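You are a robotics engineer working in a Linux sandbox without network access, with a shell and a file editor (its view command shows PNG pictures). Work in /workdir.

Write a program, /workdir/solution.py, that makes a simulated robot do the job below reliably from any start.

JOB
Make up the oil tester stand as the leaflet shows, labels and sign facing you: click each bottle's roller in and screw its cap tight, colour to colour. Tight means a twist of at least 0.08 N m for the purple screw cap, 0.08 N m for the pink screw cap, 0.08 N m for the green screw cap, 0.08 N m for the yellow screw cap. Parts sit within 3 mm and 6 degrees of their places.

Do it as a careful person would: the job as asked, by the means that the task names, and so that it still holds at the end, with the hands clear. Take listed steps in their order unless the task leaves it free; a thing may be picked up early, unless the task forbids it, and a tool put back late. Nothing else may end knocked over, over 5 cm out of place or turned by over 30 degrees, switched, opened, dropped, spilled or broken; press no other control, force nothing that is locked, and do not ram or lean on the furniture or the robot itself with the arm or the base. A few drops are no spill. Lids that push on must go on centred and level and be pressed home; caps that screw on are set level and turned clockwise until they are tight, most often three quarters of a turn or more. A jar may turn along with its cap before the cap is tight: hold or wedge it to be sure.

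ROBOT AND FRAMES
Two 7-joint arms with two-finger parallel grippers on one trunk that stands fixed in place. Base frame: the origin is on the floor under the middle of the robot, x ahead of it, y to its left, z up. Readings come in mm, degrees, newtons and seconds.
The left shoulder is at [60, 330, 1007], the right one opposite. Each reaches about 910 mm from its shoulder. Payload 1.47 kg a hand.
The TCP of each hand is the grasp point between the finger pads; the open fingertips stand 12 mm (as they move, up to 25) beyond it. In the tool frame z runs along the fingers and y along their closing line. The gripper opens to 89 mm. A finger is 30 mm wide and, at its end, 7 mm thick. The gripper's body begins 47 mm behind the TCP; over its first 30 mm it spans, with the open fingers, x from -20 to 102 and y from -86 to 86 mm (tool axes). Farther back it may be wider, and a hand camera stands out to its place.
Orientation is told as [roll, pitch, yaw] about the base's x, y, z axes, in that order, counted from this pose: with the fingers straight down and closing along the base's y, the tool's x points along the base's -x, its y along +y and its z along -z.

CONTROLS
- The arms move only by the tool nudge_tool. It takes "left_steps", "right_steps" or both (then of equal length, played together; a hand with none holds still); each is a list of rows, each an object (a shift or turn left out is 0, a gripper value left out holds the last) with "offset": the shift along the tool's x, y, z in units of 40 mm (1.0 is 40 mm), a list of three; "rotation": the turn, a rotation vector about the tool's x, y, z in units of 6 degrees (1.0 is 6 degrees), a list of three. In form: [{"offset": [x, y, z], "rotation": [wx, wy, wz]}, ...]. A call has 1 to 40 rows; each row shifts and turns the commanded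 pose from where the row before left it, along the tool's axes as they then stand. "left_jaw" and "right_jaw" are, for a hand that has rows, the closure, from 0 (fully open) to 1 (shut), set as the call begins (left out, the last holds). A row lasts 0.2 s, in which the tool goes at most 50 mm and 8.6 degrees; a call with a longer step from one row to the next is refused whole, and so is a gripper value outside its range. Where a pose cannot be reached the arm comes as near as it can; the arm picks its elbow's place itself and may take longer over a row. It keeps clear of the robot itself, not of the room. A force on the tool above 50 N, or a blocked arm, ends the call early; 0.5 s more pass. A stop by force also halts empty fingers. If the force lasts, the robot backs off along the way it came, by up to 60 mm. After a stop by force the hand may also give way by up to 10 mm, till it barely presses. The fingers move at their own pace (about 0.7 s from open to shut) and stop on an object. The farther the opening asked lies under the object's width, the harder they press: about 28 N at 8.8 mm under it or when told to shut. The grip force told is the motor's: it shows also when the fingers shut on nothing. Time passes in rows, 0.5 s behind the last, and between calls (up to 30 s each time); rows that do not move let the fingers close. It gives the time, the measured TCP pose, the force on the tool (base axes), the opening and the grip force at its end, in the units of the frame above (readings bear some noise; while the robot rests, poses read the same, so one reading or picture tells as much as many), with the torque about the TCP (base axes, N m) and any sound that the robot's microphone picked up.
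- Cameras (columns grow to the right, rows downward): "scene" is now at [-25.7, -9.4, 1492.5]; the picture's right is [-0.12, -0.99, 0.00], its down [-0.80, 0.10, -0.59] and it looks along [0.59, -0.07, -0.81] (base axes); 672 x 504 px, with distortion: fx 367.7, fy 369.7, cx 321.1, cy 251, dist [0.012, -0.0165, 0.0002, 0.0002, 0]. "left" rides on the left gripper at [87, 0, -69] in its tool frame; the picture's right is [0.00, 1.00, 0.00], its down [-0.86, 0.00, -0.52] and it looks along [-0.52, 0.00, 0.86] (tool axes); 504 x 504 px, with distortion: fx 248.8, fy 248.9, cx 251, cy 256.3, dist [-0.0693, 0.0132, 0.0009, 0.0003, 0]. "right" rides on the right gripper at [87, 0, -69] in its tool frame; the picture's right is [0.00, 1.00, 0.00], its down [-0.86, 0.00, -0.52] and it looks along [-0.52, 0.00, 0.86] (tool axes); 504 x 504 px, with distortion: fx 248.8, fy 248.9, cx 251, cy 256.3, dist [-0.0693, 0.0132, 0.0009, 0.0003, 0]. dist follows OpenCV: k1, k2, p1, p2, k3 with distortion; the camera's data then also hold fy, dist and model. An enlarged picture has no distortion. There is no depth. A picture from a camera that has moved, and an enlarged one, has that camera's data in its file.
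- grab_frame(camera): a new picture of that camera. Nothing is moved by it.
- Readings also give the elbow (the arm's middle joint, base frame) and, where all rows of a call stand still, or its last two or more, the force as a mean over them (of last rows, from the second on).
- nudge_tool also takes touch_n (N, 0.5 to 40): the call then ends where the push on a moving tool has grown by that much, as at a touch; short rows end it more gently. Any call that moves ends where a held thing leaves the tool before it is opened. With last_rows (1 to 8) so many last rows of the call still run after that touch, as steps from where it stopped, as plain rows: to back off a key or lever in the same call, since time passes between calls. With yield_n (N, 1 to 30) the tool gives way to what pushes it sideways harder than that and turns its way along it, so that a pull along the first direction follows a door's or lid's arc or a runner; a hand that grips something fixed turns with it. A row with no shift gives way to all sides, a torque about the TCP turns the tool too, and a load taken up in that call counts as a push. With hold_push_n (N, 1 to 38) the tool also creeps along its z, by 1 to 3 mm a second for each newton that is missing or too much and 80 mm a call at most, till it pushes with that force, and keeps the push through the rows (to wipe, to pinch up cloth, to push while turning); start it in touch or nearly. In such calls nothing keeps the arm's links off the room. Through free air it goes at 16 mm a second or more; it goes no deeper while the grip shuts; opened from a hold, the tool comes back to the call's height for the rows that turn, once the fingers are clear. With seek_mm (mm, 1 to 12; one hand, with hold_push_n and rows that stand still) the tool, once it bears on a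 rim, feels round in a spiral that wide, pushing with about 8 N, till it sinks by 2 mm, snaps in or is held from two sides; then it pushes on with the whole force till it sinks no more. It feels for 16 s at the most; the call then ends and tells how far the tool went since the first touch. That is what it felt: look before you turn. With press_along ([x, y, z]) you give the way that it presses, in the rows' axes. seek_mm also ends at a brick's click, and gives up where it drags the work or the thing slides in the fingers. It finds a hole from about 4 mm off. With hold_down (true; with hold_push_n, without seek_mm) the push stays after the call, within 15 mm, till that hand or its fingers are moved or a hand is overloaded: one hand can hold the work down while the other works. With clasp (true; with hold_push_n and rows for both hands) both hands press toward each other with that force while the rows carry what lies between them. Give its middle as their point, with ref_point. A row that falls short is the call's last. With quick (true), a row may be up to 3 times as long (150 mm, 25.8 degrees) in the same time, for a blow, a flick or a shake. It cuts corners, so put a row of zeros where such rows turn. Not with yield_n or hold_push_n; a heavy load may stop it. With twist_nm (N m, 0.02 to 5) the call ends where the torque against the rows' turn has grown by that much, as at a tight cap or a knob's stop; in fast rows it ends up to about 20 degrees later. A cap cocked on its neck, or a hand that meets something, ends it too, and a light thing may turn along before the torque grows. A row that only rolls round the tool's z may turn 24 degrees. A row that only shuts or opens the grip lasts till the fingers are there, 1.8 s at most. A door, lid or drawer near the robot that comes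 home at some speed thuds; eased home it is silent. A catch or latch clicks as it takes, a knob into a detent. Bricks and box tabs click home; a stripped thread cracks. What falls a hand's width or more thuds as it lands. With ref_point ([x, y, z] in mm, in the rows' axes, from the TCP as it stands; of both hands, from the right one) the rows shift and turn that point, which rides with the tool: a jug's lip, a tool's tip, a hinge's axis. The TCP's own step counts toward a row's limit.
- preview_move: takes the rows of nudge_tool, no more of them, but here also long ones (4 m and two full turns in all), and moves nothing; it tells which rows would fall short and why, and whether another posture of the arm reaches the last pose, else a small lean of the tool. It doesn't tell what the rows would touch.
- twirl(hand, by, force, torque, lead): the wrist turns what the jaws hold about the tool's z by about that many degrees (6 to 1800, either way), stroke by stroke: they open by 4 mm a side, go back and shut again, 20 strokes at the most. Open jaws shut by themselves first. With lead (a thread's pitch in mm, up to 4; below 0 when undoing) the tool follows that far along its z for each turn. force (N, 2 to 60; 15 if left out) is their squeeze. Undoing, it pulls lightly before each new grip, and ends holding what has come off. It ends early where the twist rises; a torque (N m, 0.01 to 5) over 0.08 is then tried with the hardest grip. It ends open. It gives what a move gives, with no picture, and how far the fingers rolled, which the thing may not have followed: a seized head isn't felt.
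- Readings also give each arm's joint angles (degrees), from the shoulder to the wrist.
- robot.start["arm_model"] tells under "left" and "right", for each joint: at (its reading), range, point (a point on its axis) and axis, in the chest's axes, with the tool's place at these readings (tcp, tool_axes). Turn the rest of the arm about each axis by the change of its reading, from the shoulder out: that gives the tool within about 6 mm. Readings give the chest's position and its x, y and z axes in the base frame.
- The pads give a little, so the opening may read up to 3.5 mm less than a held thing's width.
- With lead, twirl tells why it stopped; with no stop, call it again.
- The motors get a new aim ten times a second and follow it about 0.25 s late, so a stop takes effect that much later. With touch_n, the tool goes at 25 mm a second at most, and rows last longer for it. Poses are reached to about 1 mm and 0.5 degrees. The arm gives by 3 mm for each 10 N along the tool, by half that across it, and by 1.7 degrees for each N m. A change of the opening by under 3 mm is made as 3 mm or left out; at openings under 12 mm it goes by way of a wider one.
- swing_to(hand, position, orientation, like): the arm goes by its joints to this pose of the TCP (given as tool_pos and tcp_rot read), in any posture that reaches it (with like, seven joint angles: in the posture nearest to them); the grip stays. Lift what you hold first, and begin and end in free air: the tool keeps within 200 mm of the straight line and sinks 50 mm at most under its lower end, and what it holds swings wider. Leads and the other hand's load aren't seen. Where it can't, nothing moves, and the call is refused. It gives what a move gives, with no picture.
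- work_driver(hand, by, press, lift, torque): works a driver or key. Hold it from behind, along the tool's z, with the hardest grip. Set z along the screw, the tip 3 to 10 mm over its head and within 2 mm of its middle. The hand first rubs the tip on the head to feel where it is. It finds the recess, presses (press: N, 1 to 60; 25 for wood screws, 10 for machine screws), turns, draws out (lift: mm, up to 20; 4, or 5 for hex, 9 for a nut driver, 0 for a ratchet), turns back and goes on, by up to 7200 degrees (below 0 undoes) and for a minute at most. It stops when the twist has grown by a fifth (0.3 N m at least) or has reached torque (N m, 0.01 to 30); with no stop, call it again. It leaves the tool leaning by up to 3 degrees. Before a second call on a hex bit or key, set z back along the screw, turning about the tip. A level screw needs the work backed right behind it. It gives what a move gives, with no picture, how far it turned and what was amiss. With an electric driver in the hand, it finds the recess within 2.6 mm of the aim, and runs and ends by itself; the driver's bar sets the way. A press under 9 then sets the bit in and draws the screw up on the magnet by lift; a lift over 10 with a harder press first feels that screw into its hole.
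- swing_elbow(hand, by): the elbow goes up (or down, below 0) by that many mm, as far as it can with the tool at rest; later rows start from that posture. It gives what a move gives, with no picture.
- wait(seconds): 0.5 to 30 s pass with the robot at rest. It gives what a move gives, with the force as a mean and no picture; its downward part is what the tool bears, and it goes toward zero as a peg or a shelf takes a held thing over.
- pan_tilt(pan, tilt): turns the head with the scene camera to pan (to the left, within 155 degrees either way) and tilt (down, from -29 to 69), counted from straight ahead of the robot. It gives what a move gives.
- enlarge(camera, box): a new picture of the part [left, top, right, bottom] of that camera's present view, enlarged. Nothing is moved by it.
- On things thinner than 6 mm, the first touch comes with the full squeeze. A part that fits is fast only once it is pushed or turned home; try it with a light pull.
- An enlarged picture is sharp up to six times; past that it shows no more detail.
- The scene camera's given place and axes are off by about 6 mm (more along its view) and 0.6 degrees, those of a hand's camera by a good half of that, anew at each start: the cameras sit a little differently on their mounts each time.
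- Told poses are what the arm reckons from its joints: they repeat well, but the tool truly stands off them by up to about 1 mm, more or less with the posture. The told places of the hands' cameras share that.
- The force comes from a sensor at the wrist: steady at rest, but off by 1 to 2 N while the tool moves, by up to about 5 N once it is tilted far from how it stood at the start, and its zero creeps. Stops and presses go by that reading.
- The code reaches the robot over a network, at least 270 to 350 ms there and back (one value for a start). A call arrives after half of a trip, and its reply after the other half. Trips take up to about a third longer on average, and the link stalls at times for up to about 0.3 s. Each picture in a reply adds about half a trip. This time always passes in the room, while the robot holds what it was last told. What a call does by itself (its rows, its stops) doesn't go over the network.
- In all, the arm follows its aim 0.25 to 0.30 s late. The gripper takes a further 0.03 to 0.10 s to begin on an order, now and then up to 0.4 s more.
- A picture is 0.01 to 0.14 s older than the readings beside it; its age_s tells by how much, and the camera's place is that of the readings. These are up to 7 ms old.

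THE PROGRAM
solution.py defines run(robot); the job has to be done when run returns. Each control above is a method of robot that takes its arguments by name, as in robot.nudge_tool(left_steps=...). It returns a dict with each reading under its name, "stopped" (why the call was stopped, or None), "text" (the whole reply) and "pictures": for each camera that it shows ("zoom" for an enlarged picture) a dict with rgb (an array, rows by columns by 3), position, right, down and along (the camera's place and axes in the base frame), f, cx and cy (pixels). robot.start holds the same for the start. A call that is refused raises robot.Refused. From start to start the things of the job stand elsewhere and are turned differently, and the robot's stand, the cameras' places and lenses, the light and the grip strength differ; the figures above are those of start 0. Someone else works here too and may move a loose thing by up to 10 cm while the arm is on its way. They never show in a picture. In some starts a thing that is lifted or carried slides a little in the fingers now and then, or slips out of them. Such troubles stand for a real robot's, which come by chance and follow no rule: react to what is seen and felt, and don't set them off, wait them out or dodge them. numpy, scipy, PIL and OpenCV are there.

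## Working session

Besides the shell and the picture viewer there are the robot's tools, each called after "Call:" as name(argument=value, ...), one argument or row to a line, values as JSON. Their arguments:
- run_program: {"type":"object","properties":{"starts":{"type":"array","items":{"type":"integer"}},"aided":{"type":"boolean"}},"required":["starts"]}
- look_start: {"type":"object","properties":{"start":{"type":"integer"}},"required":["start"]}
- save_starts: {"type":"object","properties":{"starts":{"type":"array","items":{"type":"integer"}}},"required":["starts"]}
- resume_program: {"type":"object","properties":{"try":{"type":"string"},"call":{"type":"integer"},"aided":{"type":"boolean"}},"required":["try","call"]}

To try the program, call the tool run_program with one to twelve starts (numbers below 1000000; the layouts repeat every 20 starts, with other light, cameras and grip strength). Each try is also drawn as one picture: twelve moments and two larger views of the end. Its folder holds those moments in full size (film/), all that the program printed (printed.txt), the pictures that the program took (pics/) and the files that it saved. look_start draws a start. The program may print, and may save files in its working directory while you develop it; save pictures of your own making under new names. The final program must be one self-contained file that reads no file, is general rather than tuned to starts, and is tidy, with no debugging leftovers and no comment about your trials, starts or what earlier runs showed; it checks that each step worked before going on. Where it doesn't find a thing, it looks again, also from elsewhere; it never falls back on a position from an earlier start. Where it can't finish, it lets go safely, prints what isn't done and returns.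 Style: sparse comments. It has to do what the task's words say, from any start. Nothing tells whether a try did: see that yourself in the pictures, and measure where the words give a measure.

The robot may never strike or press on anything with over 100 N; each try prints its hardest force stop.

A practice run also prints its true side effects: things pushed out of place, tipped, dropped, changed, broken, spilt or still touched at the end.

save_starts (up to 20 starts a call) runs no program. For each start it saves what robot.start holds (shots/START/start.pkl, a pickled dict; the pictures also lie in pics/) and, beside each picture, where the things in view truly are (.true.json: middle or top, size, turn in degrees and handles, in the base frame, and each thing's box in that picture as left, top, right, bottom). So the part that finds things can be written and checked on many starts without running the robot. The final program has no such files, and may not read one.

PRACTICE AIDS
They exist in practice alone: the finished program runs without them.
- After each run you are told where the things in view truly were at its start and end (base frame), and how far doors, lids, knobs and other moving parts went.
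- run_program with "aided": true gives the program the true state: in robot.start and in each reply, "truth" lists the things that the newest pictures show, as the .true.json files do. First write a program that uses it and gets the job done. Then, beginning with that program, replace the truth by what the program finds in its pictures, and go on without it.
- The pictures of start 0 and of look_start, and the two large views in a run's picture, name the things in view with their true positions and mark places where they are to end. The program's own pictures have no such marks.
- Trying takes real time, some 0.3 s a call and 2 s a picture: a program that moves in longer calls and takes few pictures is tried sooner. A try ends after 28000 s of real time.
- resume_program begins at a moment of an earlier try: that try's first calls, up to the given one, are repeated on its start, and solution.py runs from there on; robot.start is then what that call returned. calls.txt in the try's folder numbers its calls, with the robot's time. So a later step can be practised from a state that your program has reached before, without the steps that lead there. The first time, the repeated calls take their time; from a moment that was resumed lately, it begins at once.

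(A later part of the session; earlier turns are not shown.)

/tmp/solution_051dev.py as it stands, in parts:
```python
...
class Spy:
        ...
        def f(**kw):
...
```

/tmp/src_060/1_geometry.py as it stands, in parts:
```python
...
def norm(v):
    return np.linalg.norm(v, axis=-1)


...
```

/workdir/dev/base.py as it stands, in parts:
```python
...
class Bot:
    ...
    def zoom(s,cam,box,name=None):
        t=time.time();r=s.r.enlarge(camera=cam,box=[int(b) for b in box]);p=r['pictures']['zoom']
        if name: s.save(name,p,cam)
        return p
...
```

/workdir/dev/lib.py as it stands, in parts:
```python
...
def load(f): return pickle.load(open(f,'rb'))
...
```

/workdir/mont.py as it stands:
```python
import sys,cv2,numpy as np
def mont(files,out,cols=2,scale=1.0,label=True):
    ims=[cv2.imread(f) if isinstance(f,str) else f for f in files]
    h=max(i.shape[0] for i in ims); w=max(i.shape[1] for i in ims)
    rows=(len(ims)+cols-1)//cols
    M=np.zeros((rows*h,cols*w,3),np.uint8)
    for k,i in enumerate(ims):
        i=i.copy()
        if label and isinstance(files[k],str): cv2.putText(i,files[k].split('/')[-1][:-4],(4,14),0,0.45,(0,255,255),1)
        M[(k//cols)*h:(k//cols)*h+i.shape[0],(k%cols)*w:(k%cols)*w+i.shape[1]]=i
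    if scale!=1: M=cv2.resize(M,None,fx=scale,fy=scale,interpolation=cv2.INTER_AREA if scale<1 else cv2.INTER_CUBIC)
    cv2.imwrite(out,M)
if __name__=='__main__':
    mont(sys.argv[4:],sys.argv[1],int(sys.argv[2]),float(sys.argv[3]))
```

View /tmp/exA.png

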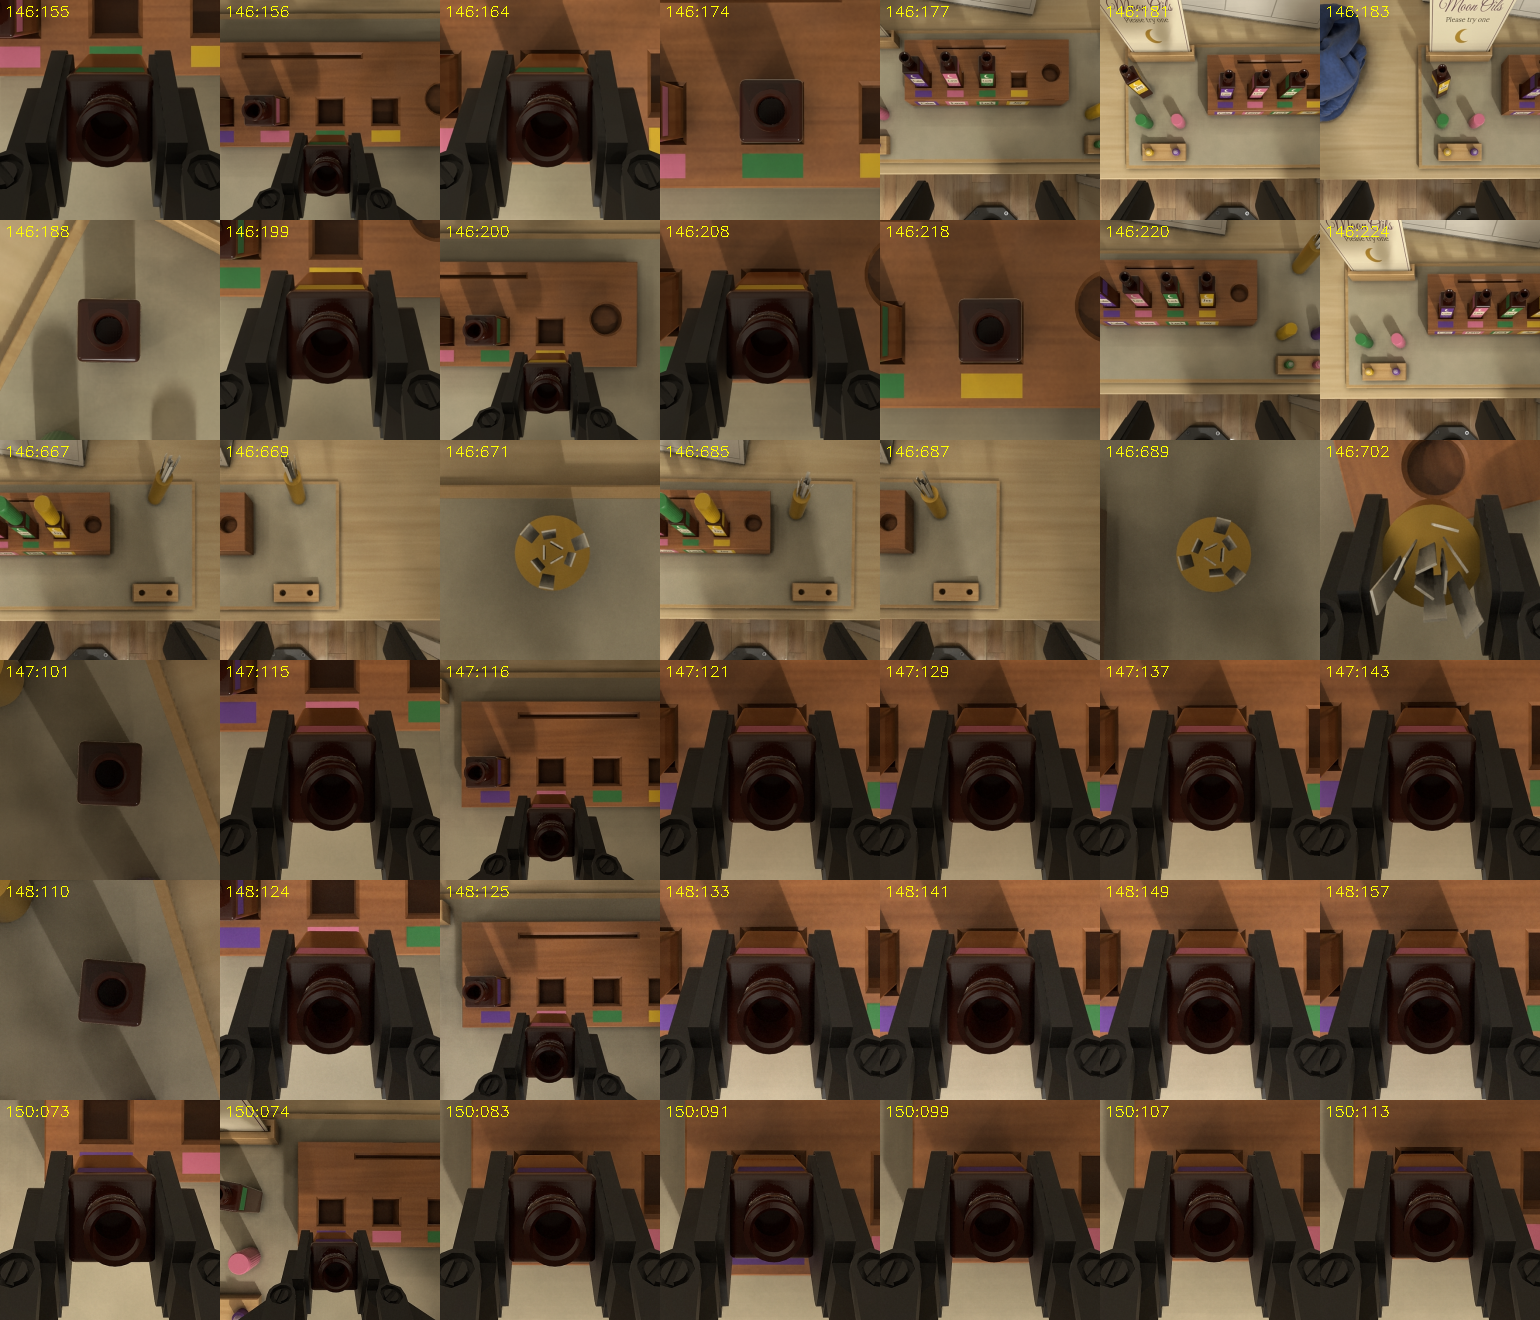

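View /tmp/exB.png

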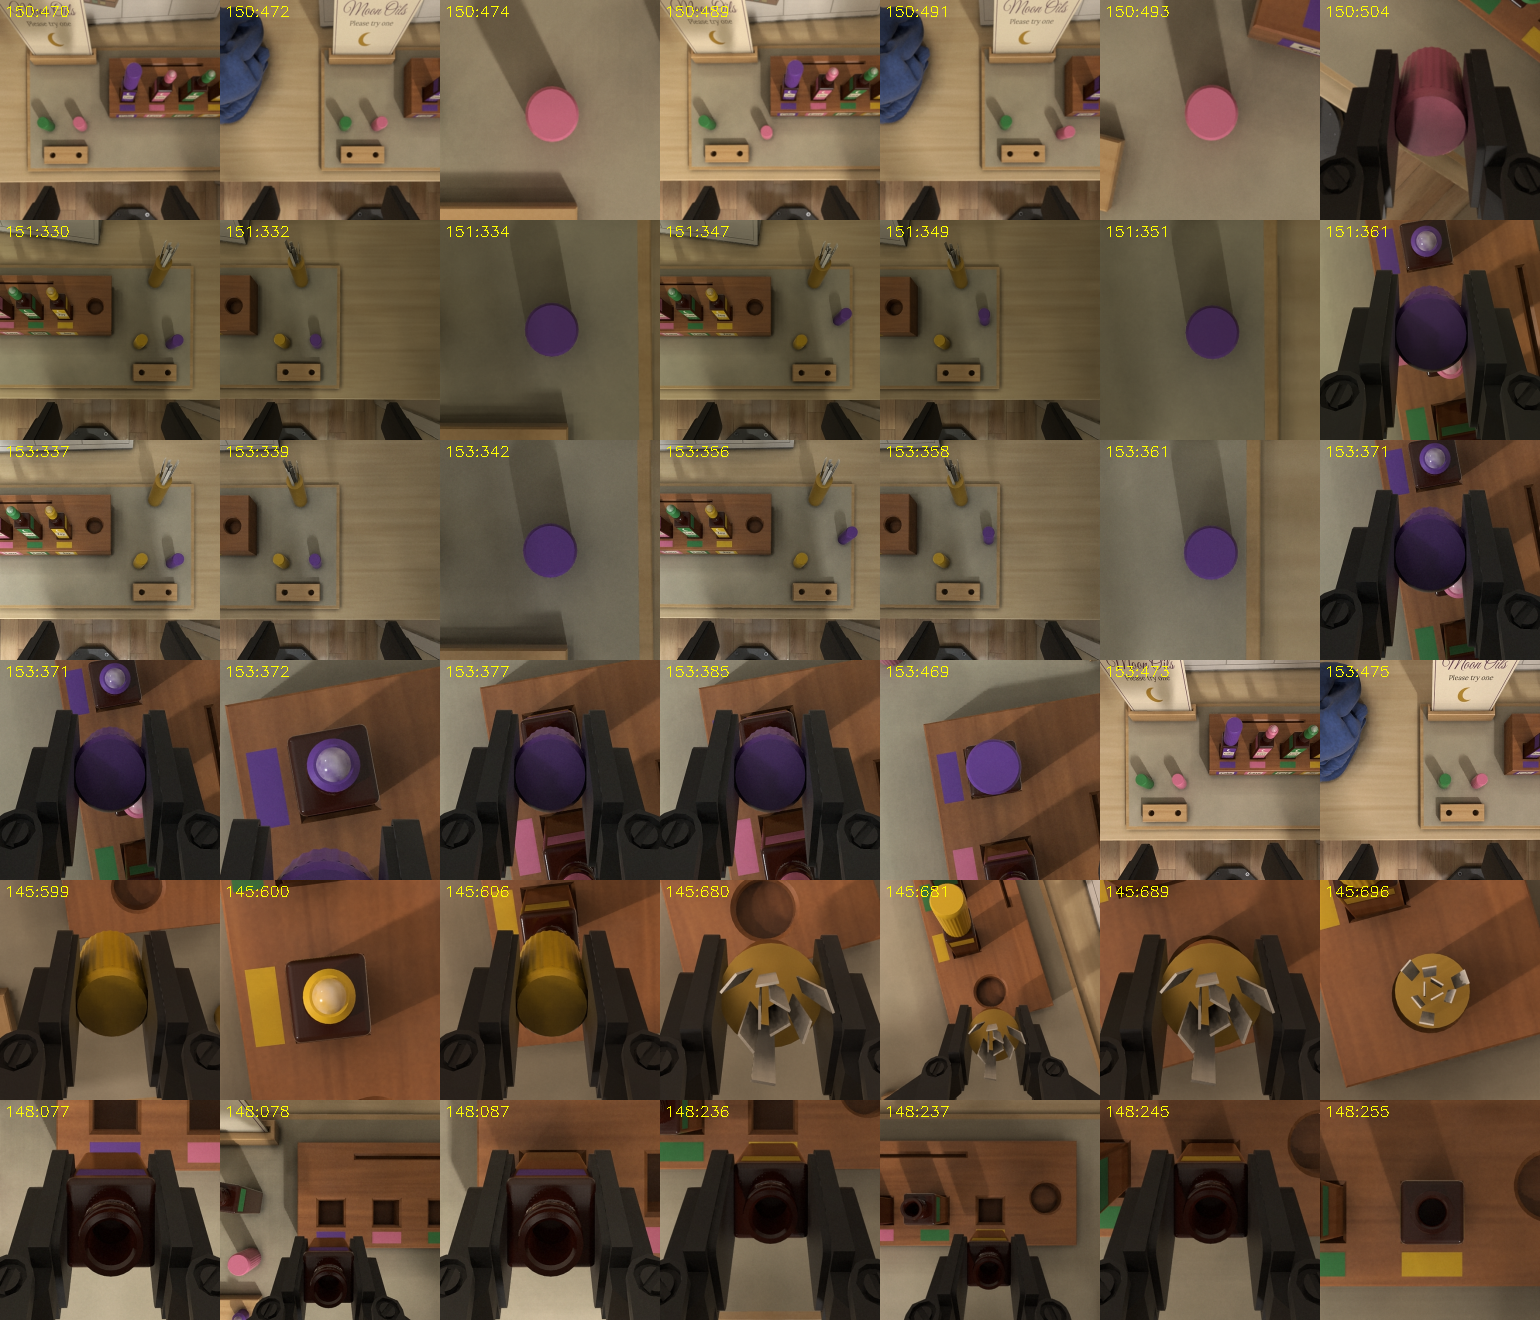

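```bash
cd /workdir; python3 - <<'E'
import re
def calls(s): return [(int(l.split()[0]),float(l.split()[1]),l.split()[3]) for l in open(f'runs/060_start{s}/calls.txt') if l[0].isdigit()]
def show(s,k,n=16):
    c=calls(s); idx=[i for i,x in enumerate(c) if x[2]=='enlarge']
    i=idx[k]; print(s,k,c[i][1],[(x[2][:2],round(x[1]-c[i+j][1],1)) for j,x in enumerate(c[i+1:i+1+n])])
show(146,99); show(146,102); show(150,85); show(151,73); show(153,73)
E
python3 - <<'E'
import glob,cv2,json,numpy as np,sys
sys.path.insert(0,'/workdir')
from mont import mont
def files(s): return sorted(glob.glob(f'/workdir/runs/060_start{s}/pics/*zoom.png'),key=lambda f:int(f.split('/')[-1].split('_')[0]))
rows=[]
for s in range(144,156):
    fs=files(s); js=[json.load(open(f[:-3]+'json')) for f in fs]
    # a hold check is followed at once by a second picture from the same place
    row=[]
    for k in range(12,len(fs)-1):
        if np.linalg.norm(np.subtract(js[k]['position'],js[k+1]['position']))<0.5 and int(fs[k+1].split('/')[-1].split('_')[0])-int(fs[k].split('/')[-1].split('_')[0])==1 and js[k]['position'][2]<1010 and k>17:
            i=cv2.resize(cv2.imread(fs[k]),(110,110),interpolation=cv2.INTER_AREA); row.append(i)
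    print(s,len(row)); row=row[:13]+[np.zeros((110,110,3),np.uint8)]*(13-len(row))
    cv2.putText(row[0],str(s),(2,12),0,0.45,(0,255,255),1); rows+=row
mont(rows,'/tmp/holds.png',13)
E
```

```text
146 99 1341.9 [('nu', 1.6), ('nu', 1.3), ('nu', 3.5), ('nu', 1.2), ('nu', 1.3), ('nu', 1.3), ('nu', 2.0), ('nu', 1.7), ('nu', 3.1), ('nu', 1.8), ('nu', 3.3), ('sw', 2.0), ('nu', 3.8), ('en', 0.4), ('nu', 3.1), ('en', 0.4)]
146 102 1378.6 [('nu', 1.7), ('nu', 1.3), ('nu', 1.2), ('nu', 1.3), ('nu', 3.5), ('nu', 1.2), ('nu', 1.3), ('nu', 1.3), ('nu', 2.0), ('nu', 1.7), ('nu', 4.4), ('en', 0.3), ('en', 2.0), ('nu', 2.6), ('nu', 1.3), ('nu', 1.3)]
150 85 872.5 [('nu', 2.2), ('nu', 1.3), ('nu', 1.3), ('nu', 1.3), ('nu', 2.3), ('nu', 1.3), ('nu', 1.3), ('nu', 1.3), ('nu', 2.1), ('nu', 2.0), ('nu', 3.1), ('sw', 1.1), ('nu', 3.8), ('en', 0.3), ('nu', 3.2), ('en', 0.4)]
151 73 580.9 [('nu', 1.9), ('nu', 1.3), ('nu', 2.3), ('nu', 1.3), ('nu', 1.3), ('nu', 1.2), ('nu', 2.1), ('nu', 1.9), ('nu', 3.0), ('sw', 1.3), ('nu', 3.7), ('en', 0.4), ('nu', 3.2), ('en', 0.3), ('nu', 4.4), ('en', 0.4)]
153 73 588.1 [('nu', 1.9), ('nu', 1.2), ('nu', 1.3), ('nu', 1.3), ('nu', 2.3), ('nu', 1.2), ('nu', 1.3), ('nu', 1.3), ('nu', 2.0), ('nu', 1.9), ('nu', 2.8), ('sw', 1.3), ('nu', 4.0), ('en', 0.3), ('nu', 3.1), ('en', 0.4)]
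144 11
145 12
146 12
147 12
148 12
149 12
150 11
151 12
152 12
153 12
154 12
155 12
```

View /tmp/holds.png

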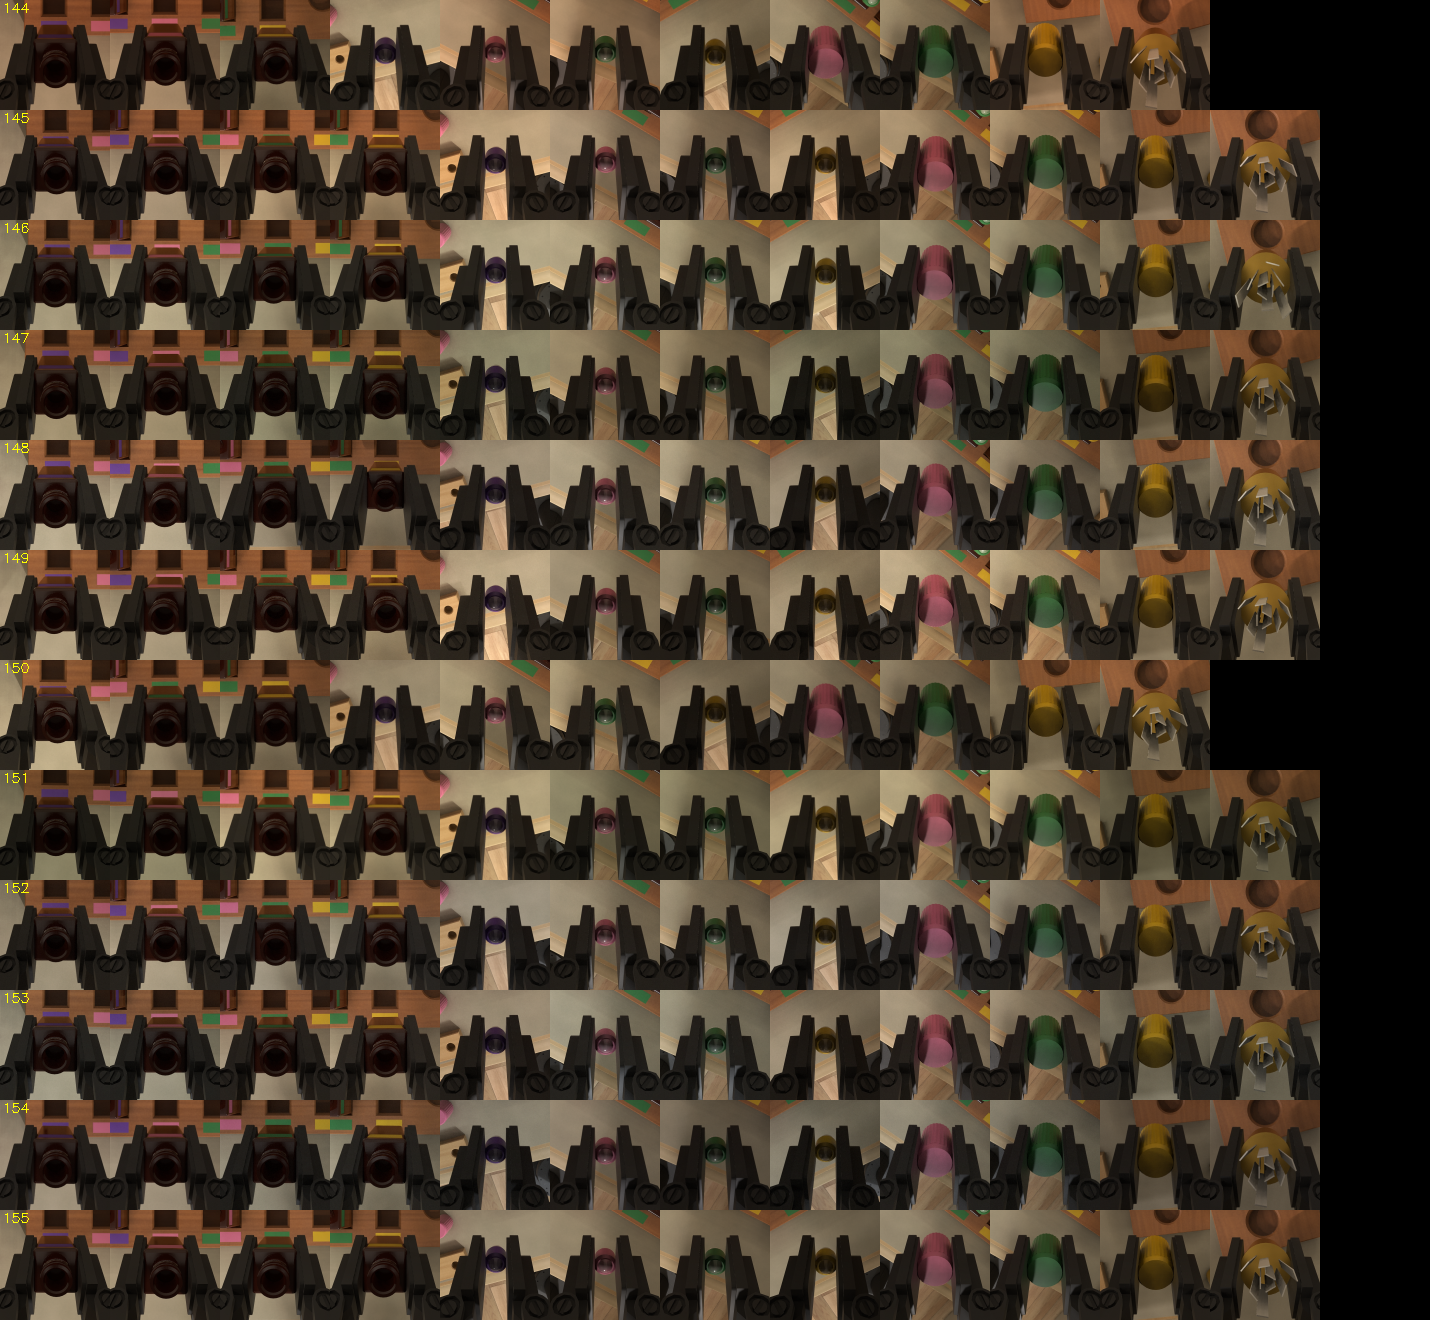

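```bash
cd /workdir; cmp solution.py runs/060_start155/solution.py && echo "same file as run 060"; grep -n "^import\|^from" solution.py; grep -n "print(" solution.py; grep -n -i "truth\|open(\|pickle\|\.json" solution.py; python3 -m pyflakes solution.py 2>/dev/null
python3 - <<'E'
import numpy as np
# true end places (whole mm): bottles, sign, holder
R={144:([(720,125),(720,67),(720,9),(719,-49)],(776,38),(733,-108)),145:([(719,125),(719,67),(719,9),(719,-49)],(776,37),(733,-108)),
146:([(717,125),(718,67),(718,9),(718,-49)],(774,39),(730,-108)),147:([(719,125),(719,67),(719,9),(719,-49)],(775,37),(733,-107)),
148:([(721,125),(720,67),(720,9),(720,-49)],(780,38),(734,-109)),149:([(720,125),(720,67),(719,9),(719,-49)],(776,37),(733,-108)),
150:([(719,125),(719,67),(719,9),(719,-49)],(775,38),(731,-107)),151:([(720,124),(719,66),(719,8),(719,-50)],(776,37),(733,-110)),
152:([(720,124),(720,67),(720,9),(720,-50)],(778,37),(734,-109)),153:([(720,124),(720,66),(720,8),(719,-50)],(776,37),(732,-110)),
154:([(718,125),(718,67),(718,9),(718,-49)],(774,37),(731,-107)),155:([(717,125),(718,67),(718,9),(718,-49)],(774,39),(731,-106))}
for s,(b,sg,h) in R.items():
    st=np.mean(b,0)-(-18,28)
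    n=np.linalg.norm
    print(s,'stand shift %.1f  sign %.1f  holder %.1f'%(n(st-(737,10)),n(sg-st-(40,28)),n(h-st-(-5,-118))))
E
```

```text
same file as run 060
2:from collections import Counter
3:from contextlib import suppress
4:from dataclasses import dataclass, replace
5:from functools import cached_property
6:from itertools import product
8:import cv2
9:import numpy as np
10:from scipy.spatial.distance import cdist
11:from scipy.spatial.transform import Rotation
387:def sign_print():
447:     "blank": card((-44, -26, 26, 44), (30, 48, 66))}, sign_print(), sides=36, rest=2, least_seen=0.3, tips=())
1597:                    print(f"Nothing is done: {setback}.")
1611:                print(f"Not done: the {part}; {setbacks.get(part, 'it could not be begun')}.")
144 stand shift 0.8  sign 1.8  holder 0.2
145 stand shift 0.0  sign 1.4  holder 1.0
146 stand shift 1.2  sign 2.0  holder 0.8
147 stand shift 0.0  sign 2.2  holder 1.4
148 stand shift 1.2  sign 1.8  holder 1.2
149 stand shift 0.5  sign 1.8  holder 0.5
150 stand shift 0.0  sign 2.0  holder 1.4
151 stand shift 1.0  sign 1.2  holder 1.2
152 stand shift 1.1  sign 0.5  holder 1.1
153 stand shift 1.2  sign 1.8  holder 1.2
154 stand shift 1.0  sign 2.2  holder 1.0
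155 stand shift 1.2  sign 2.0  holder 2.0
```

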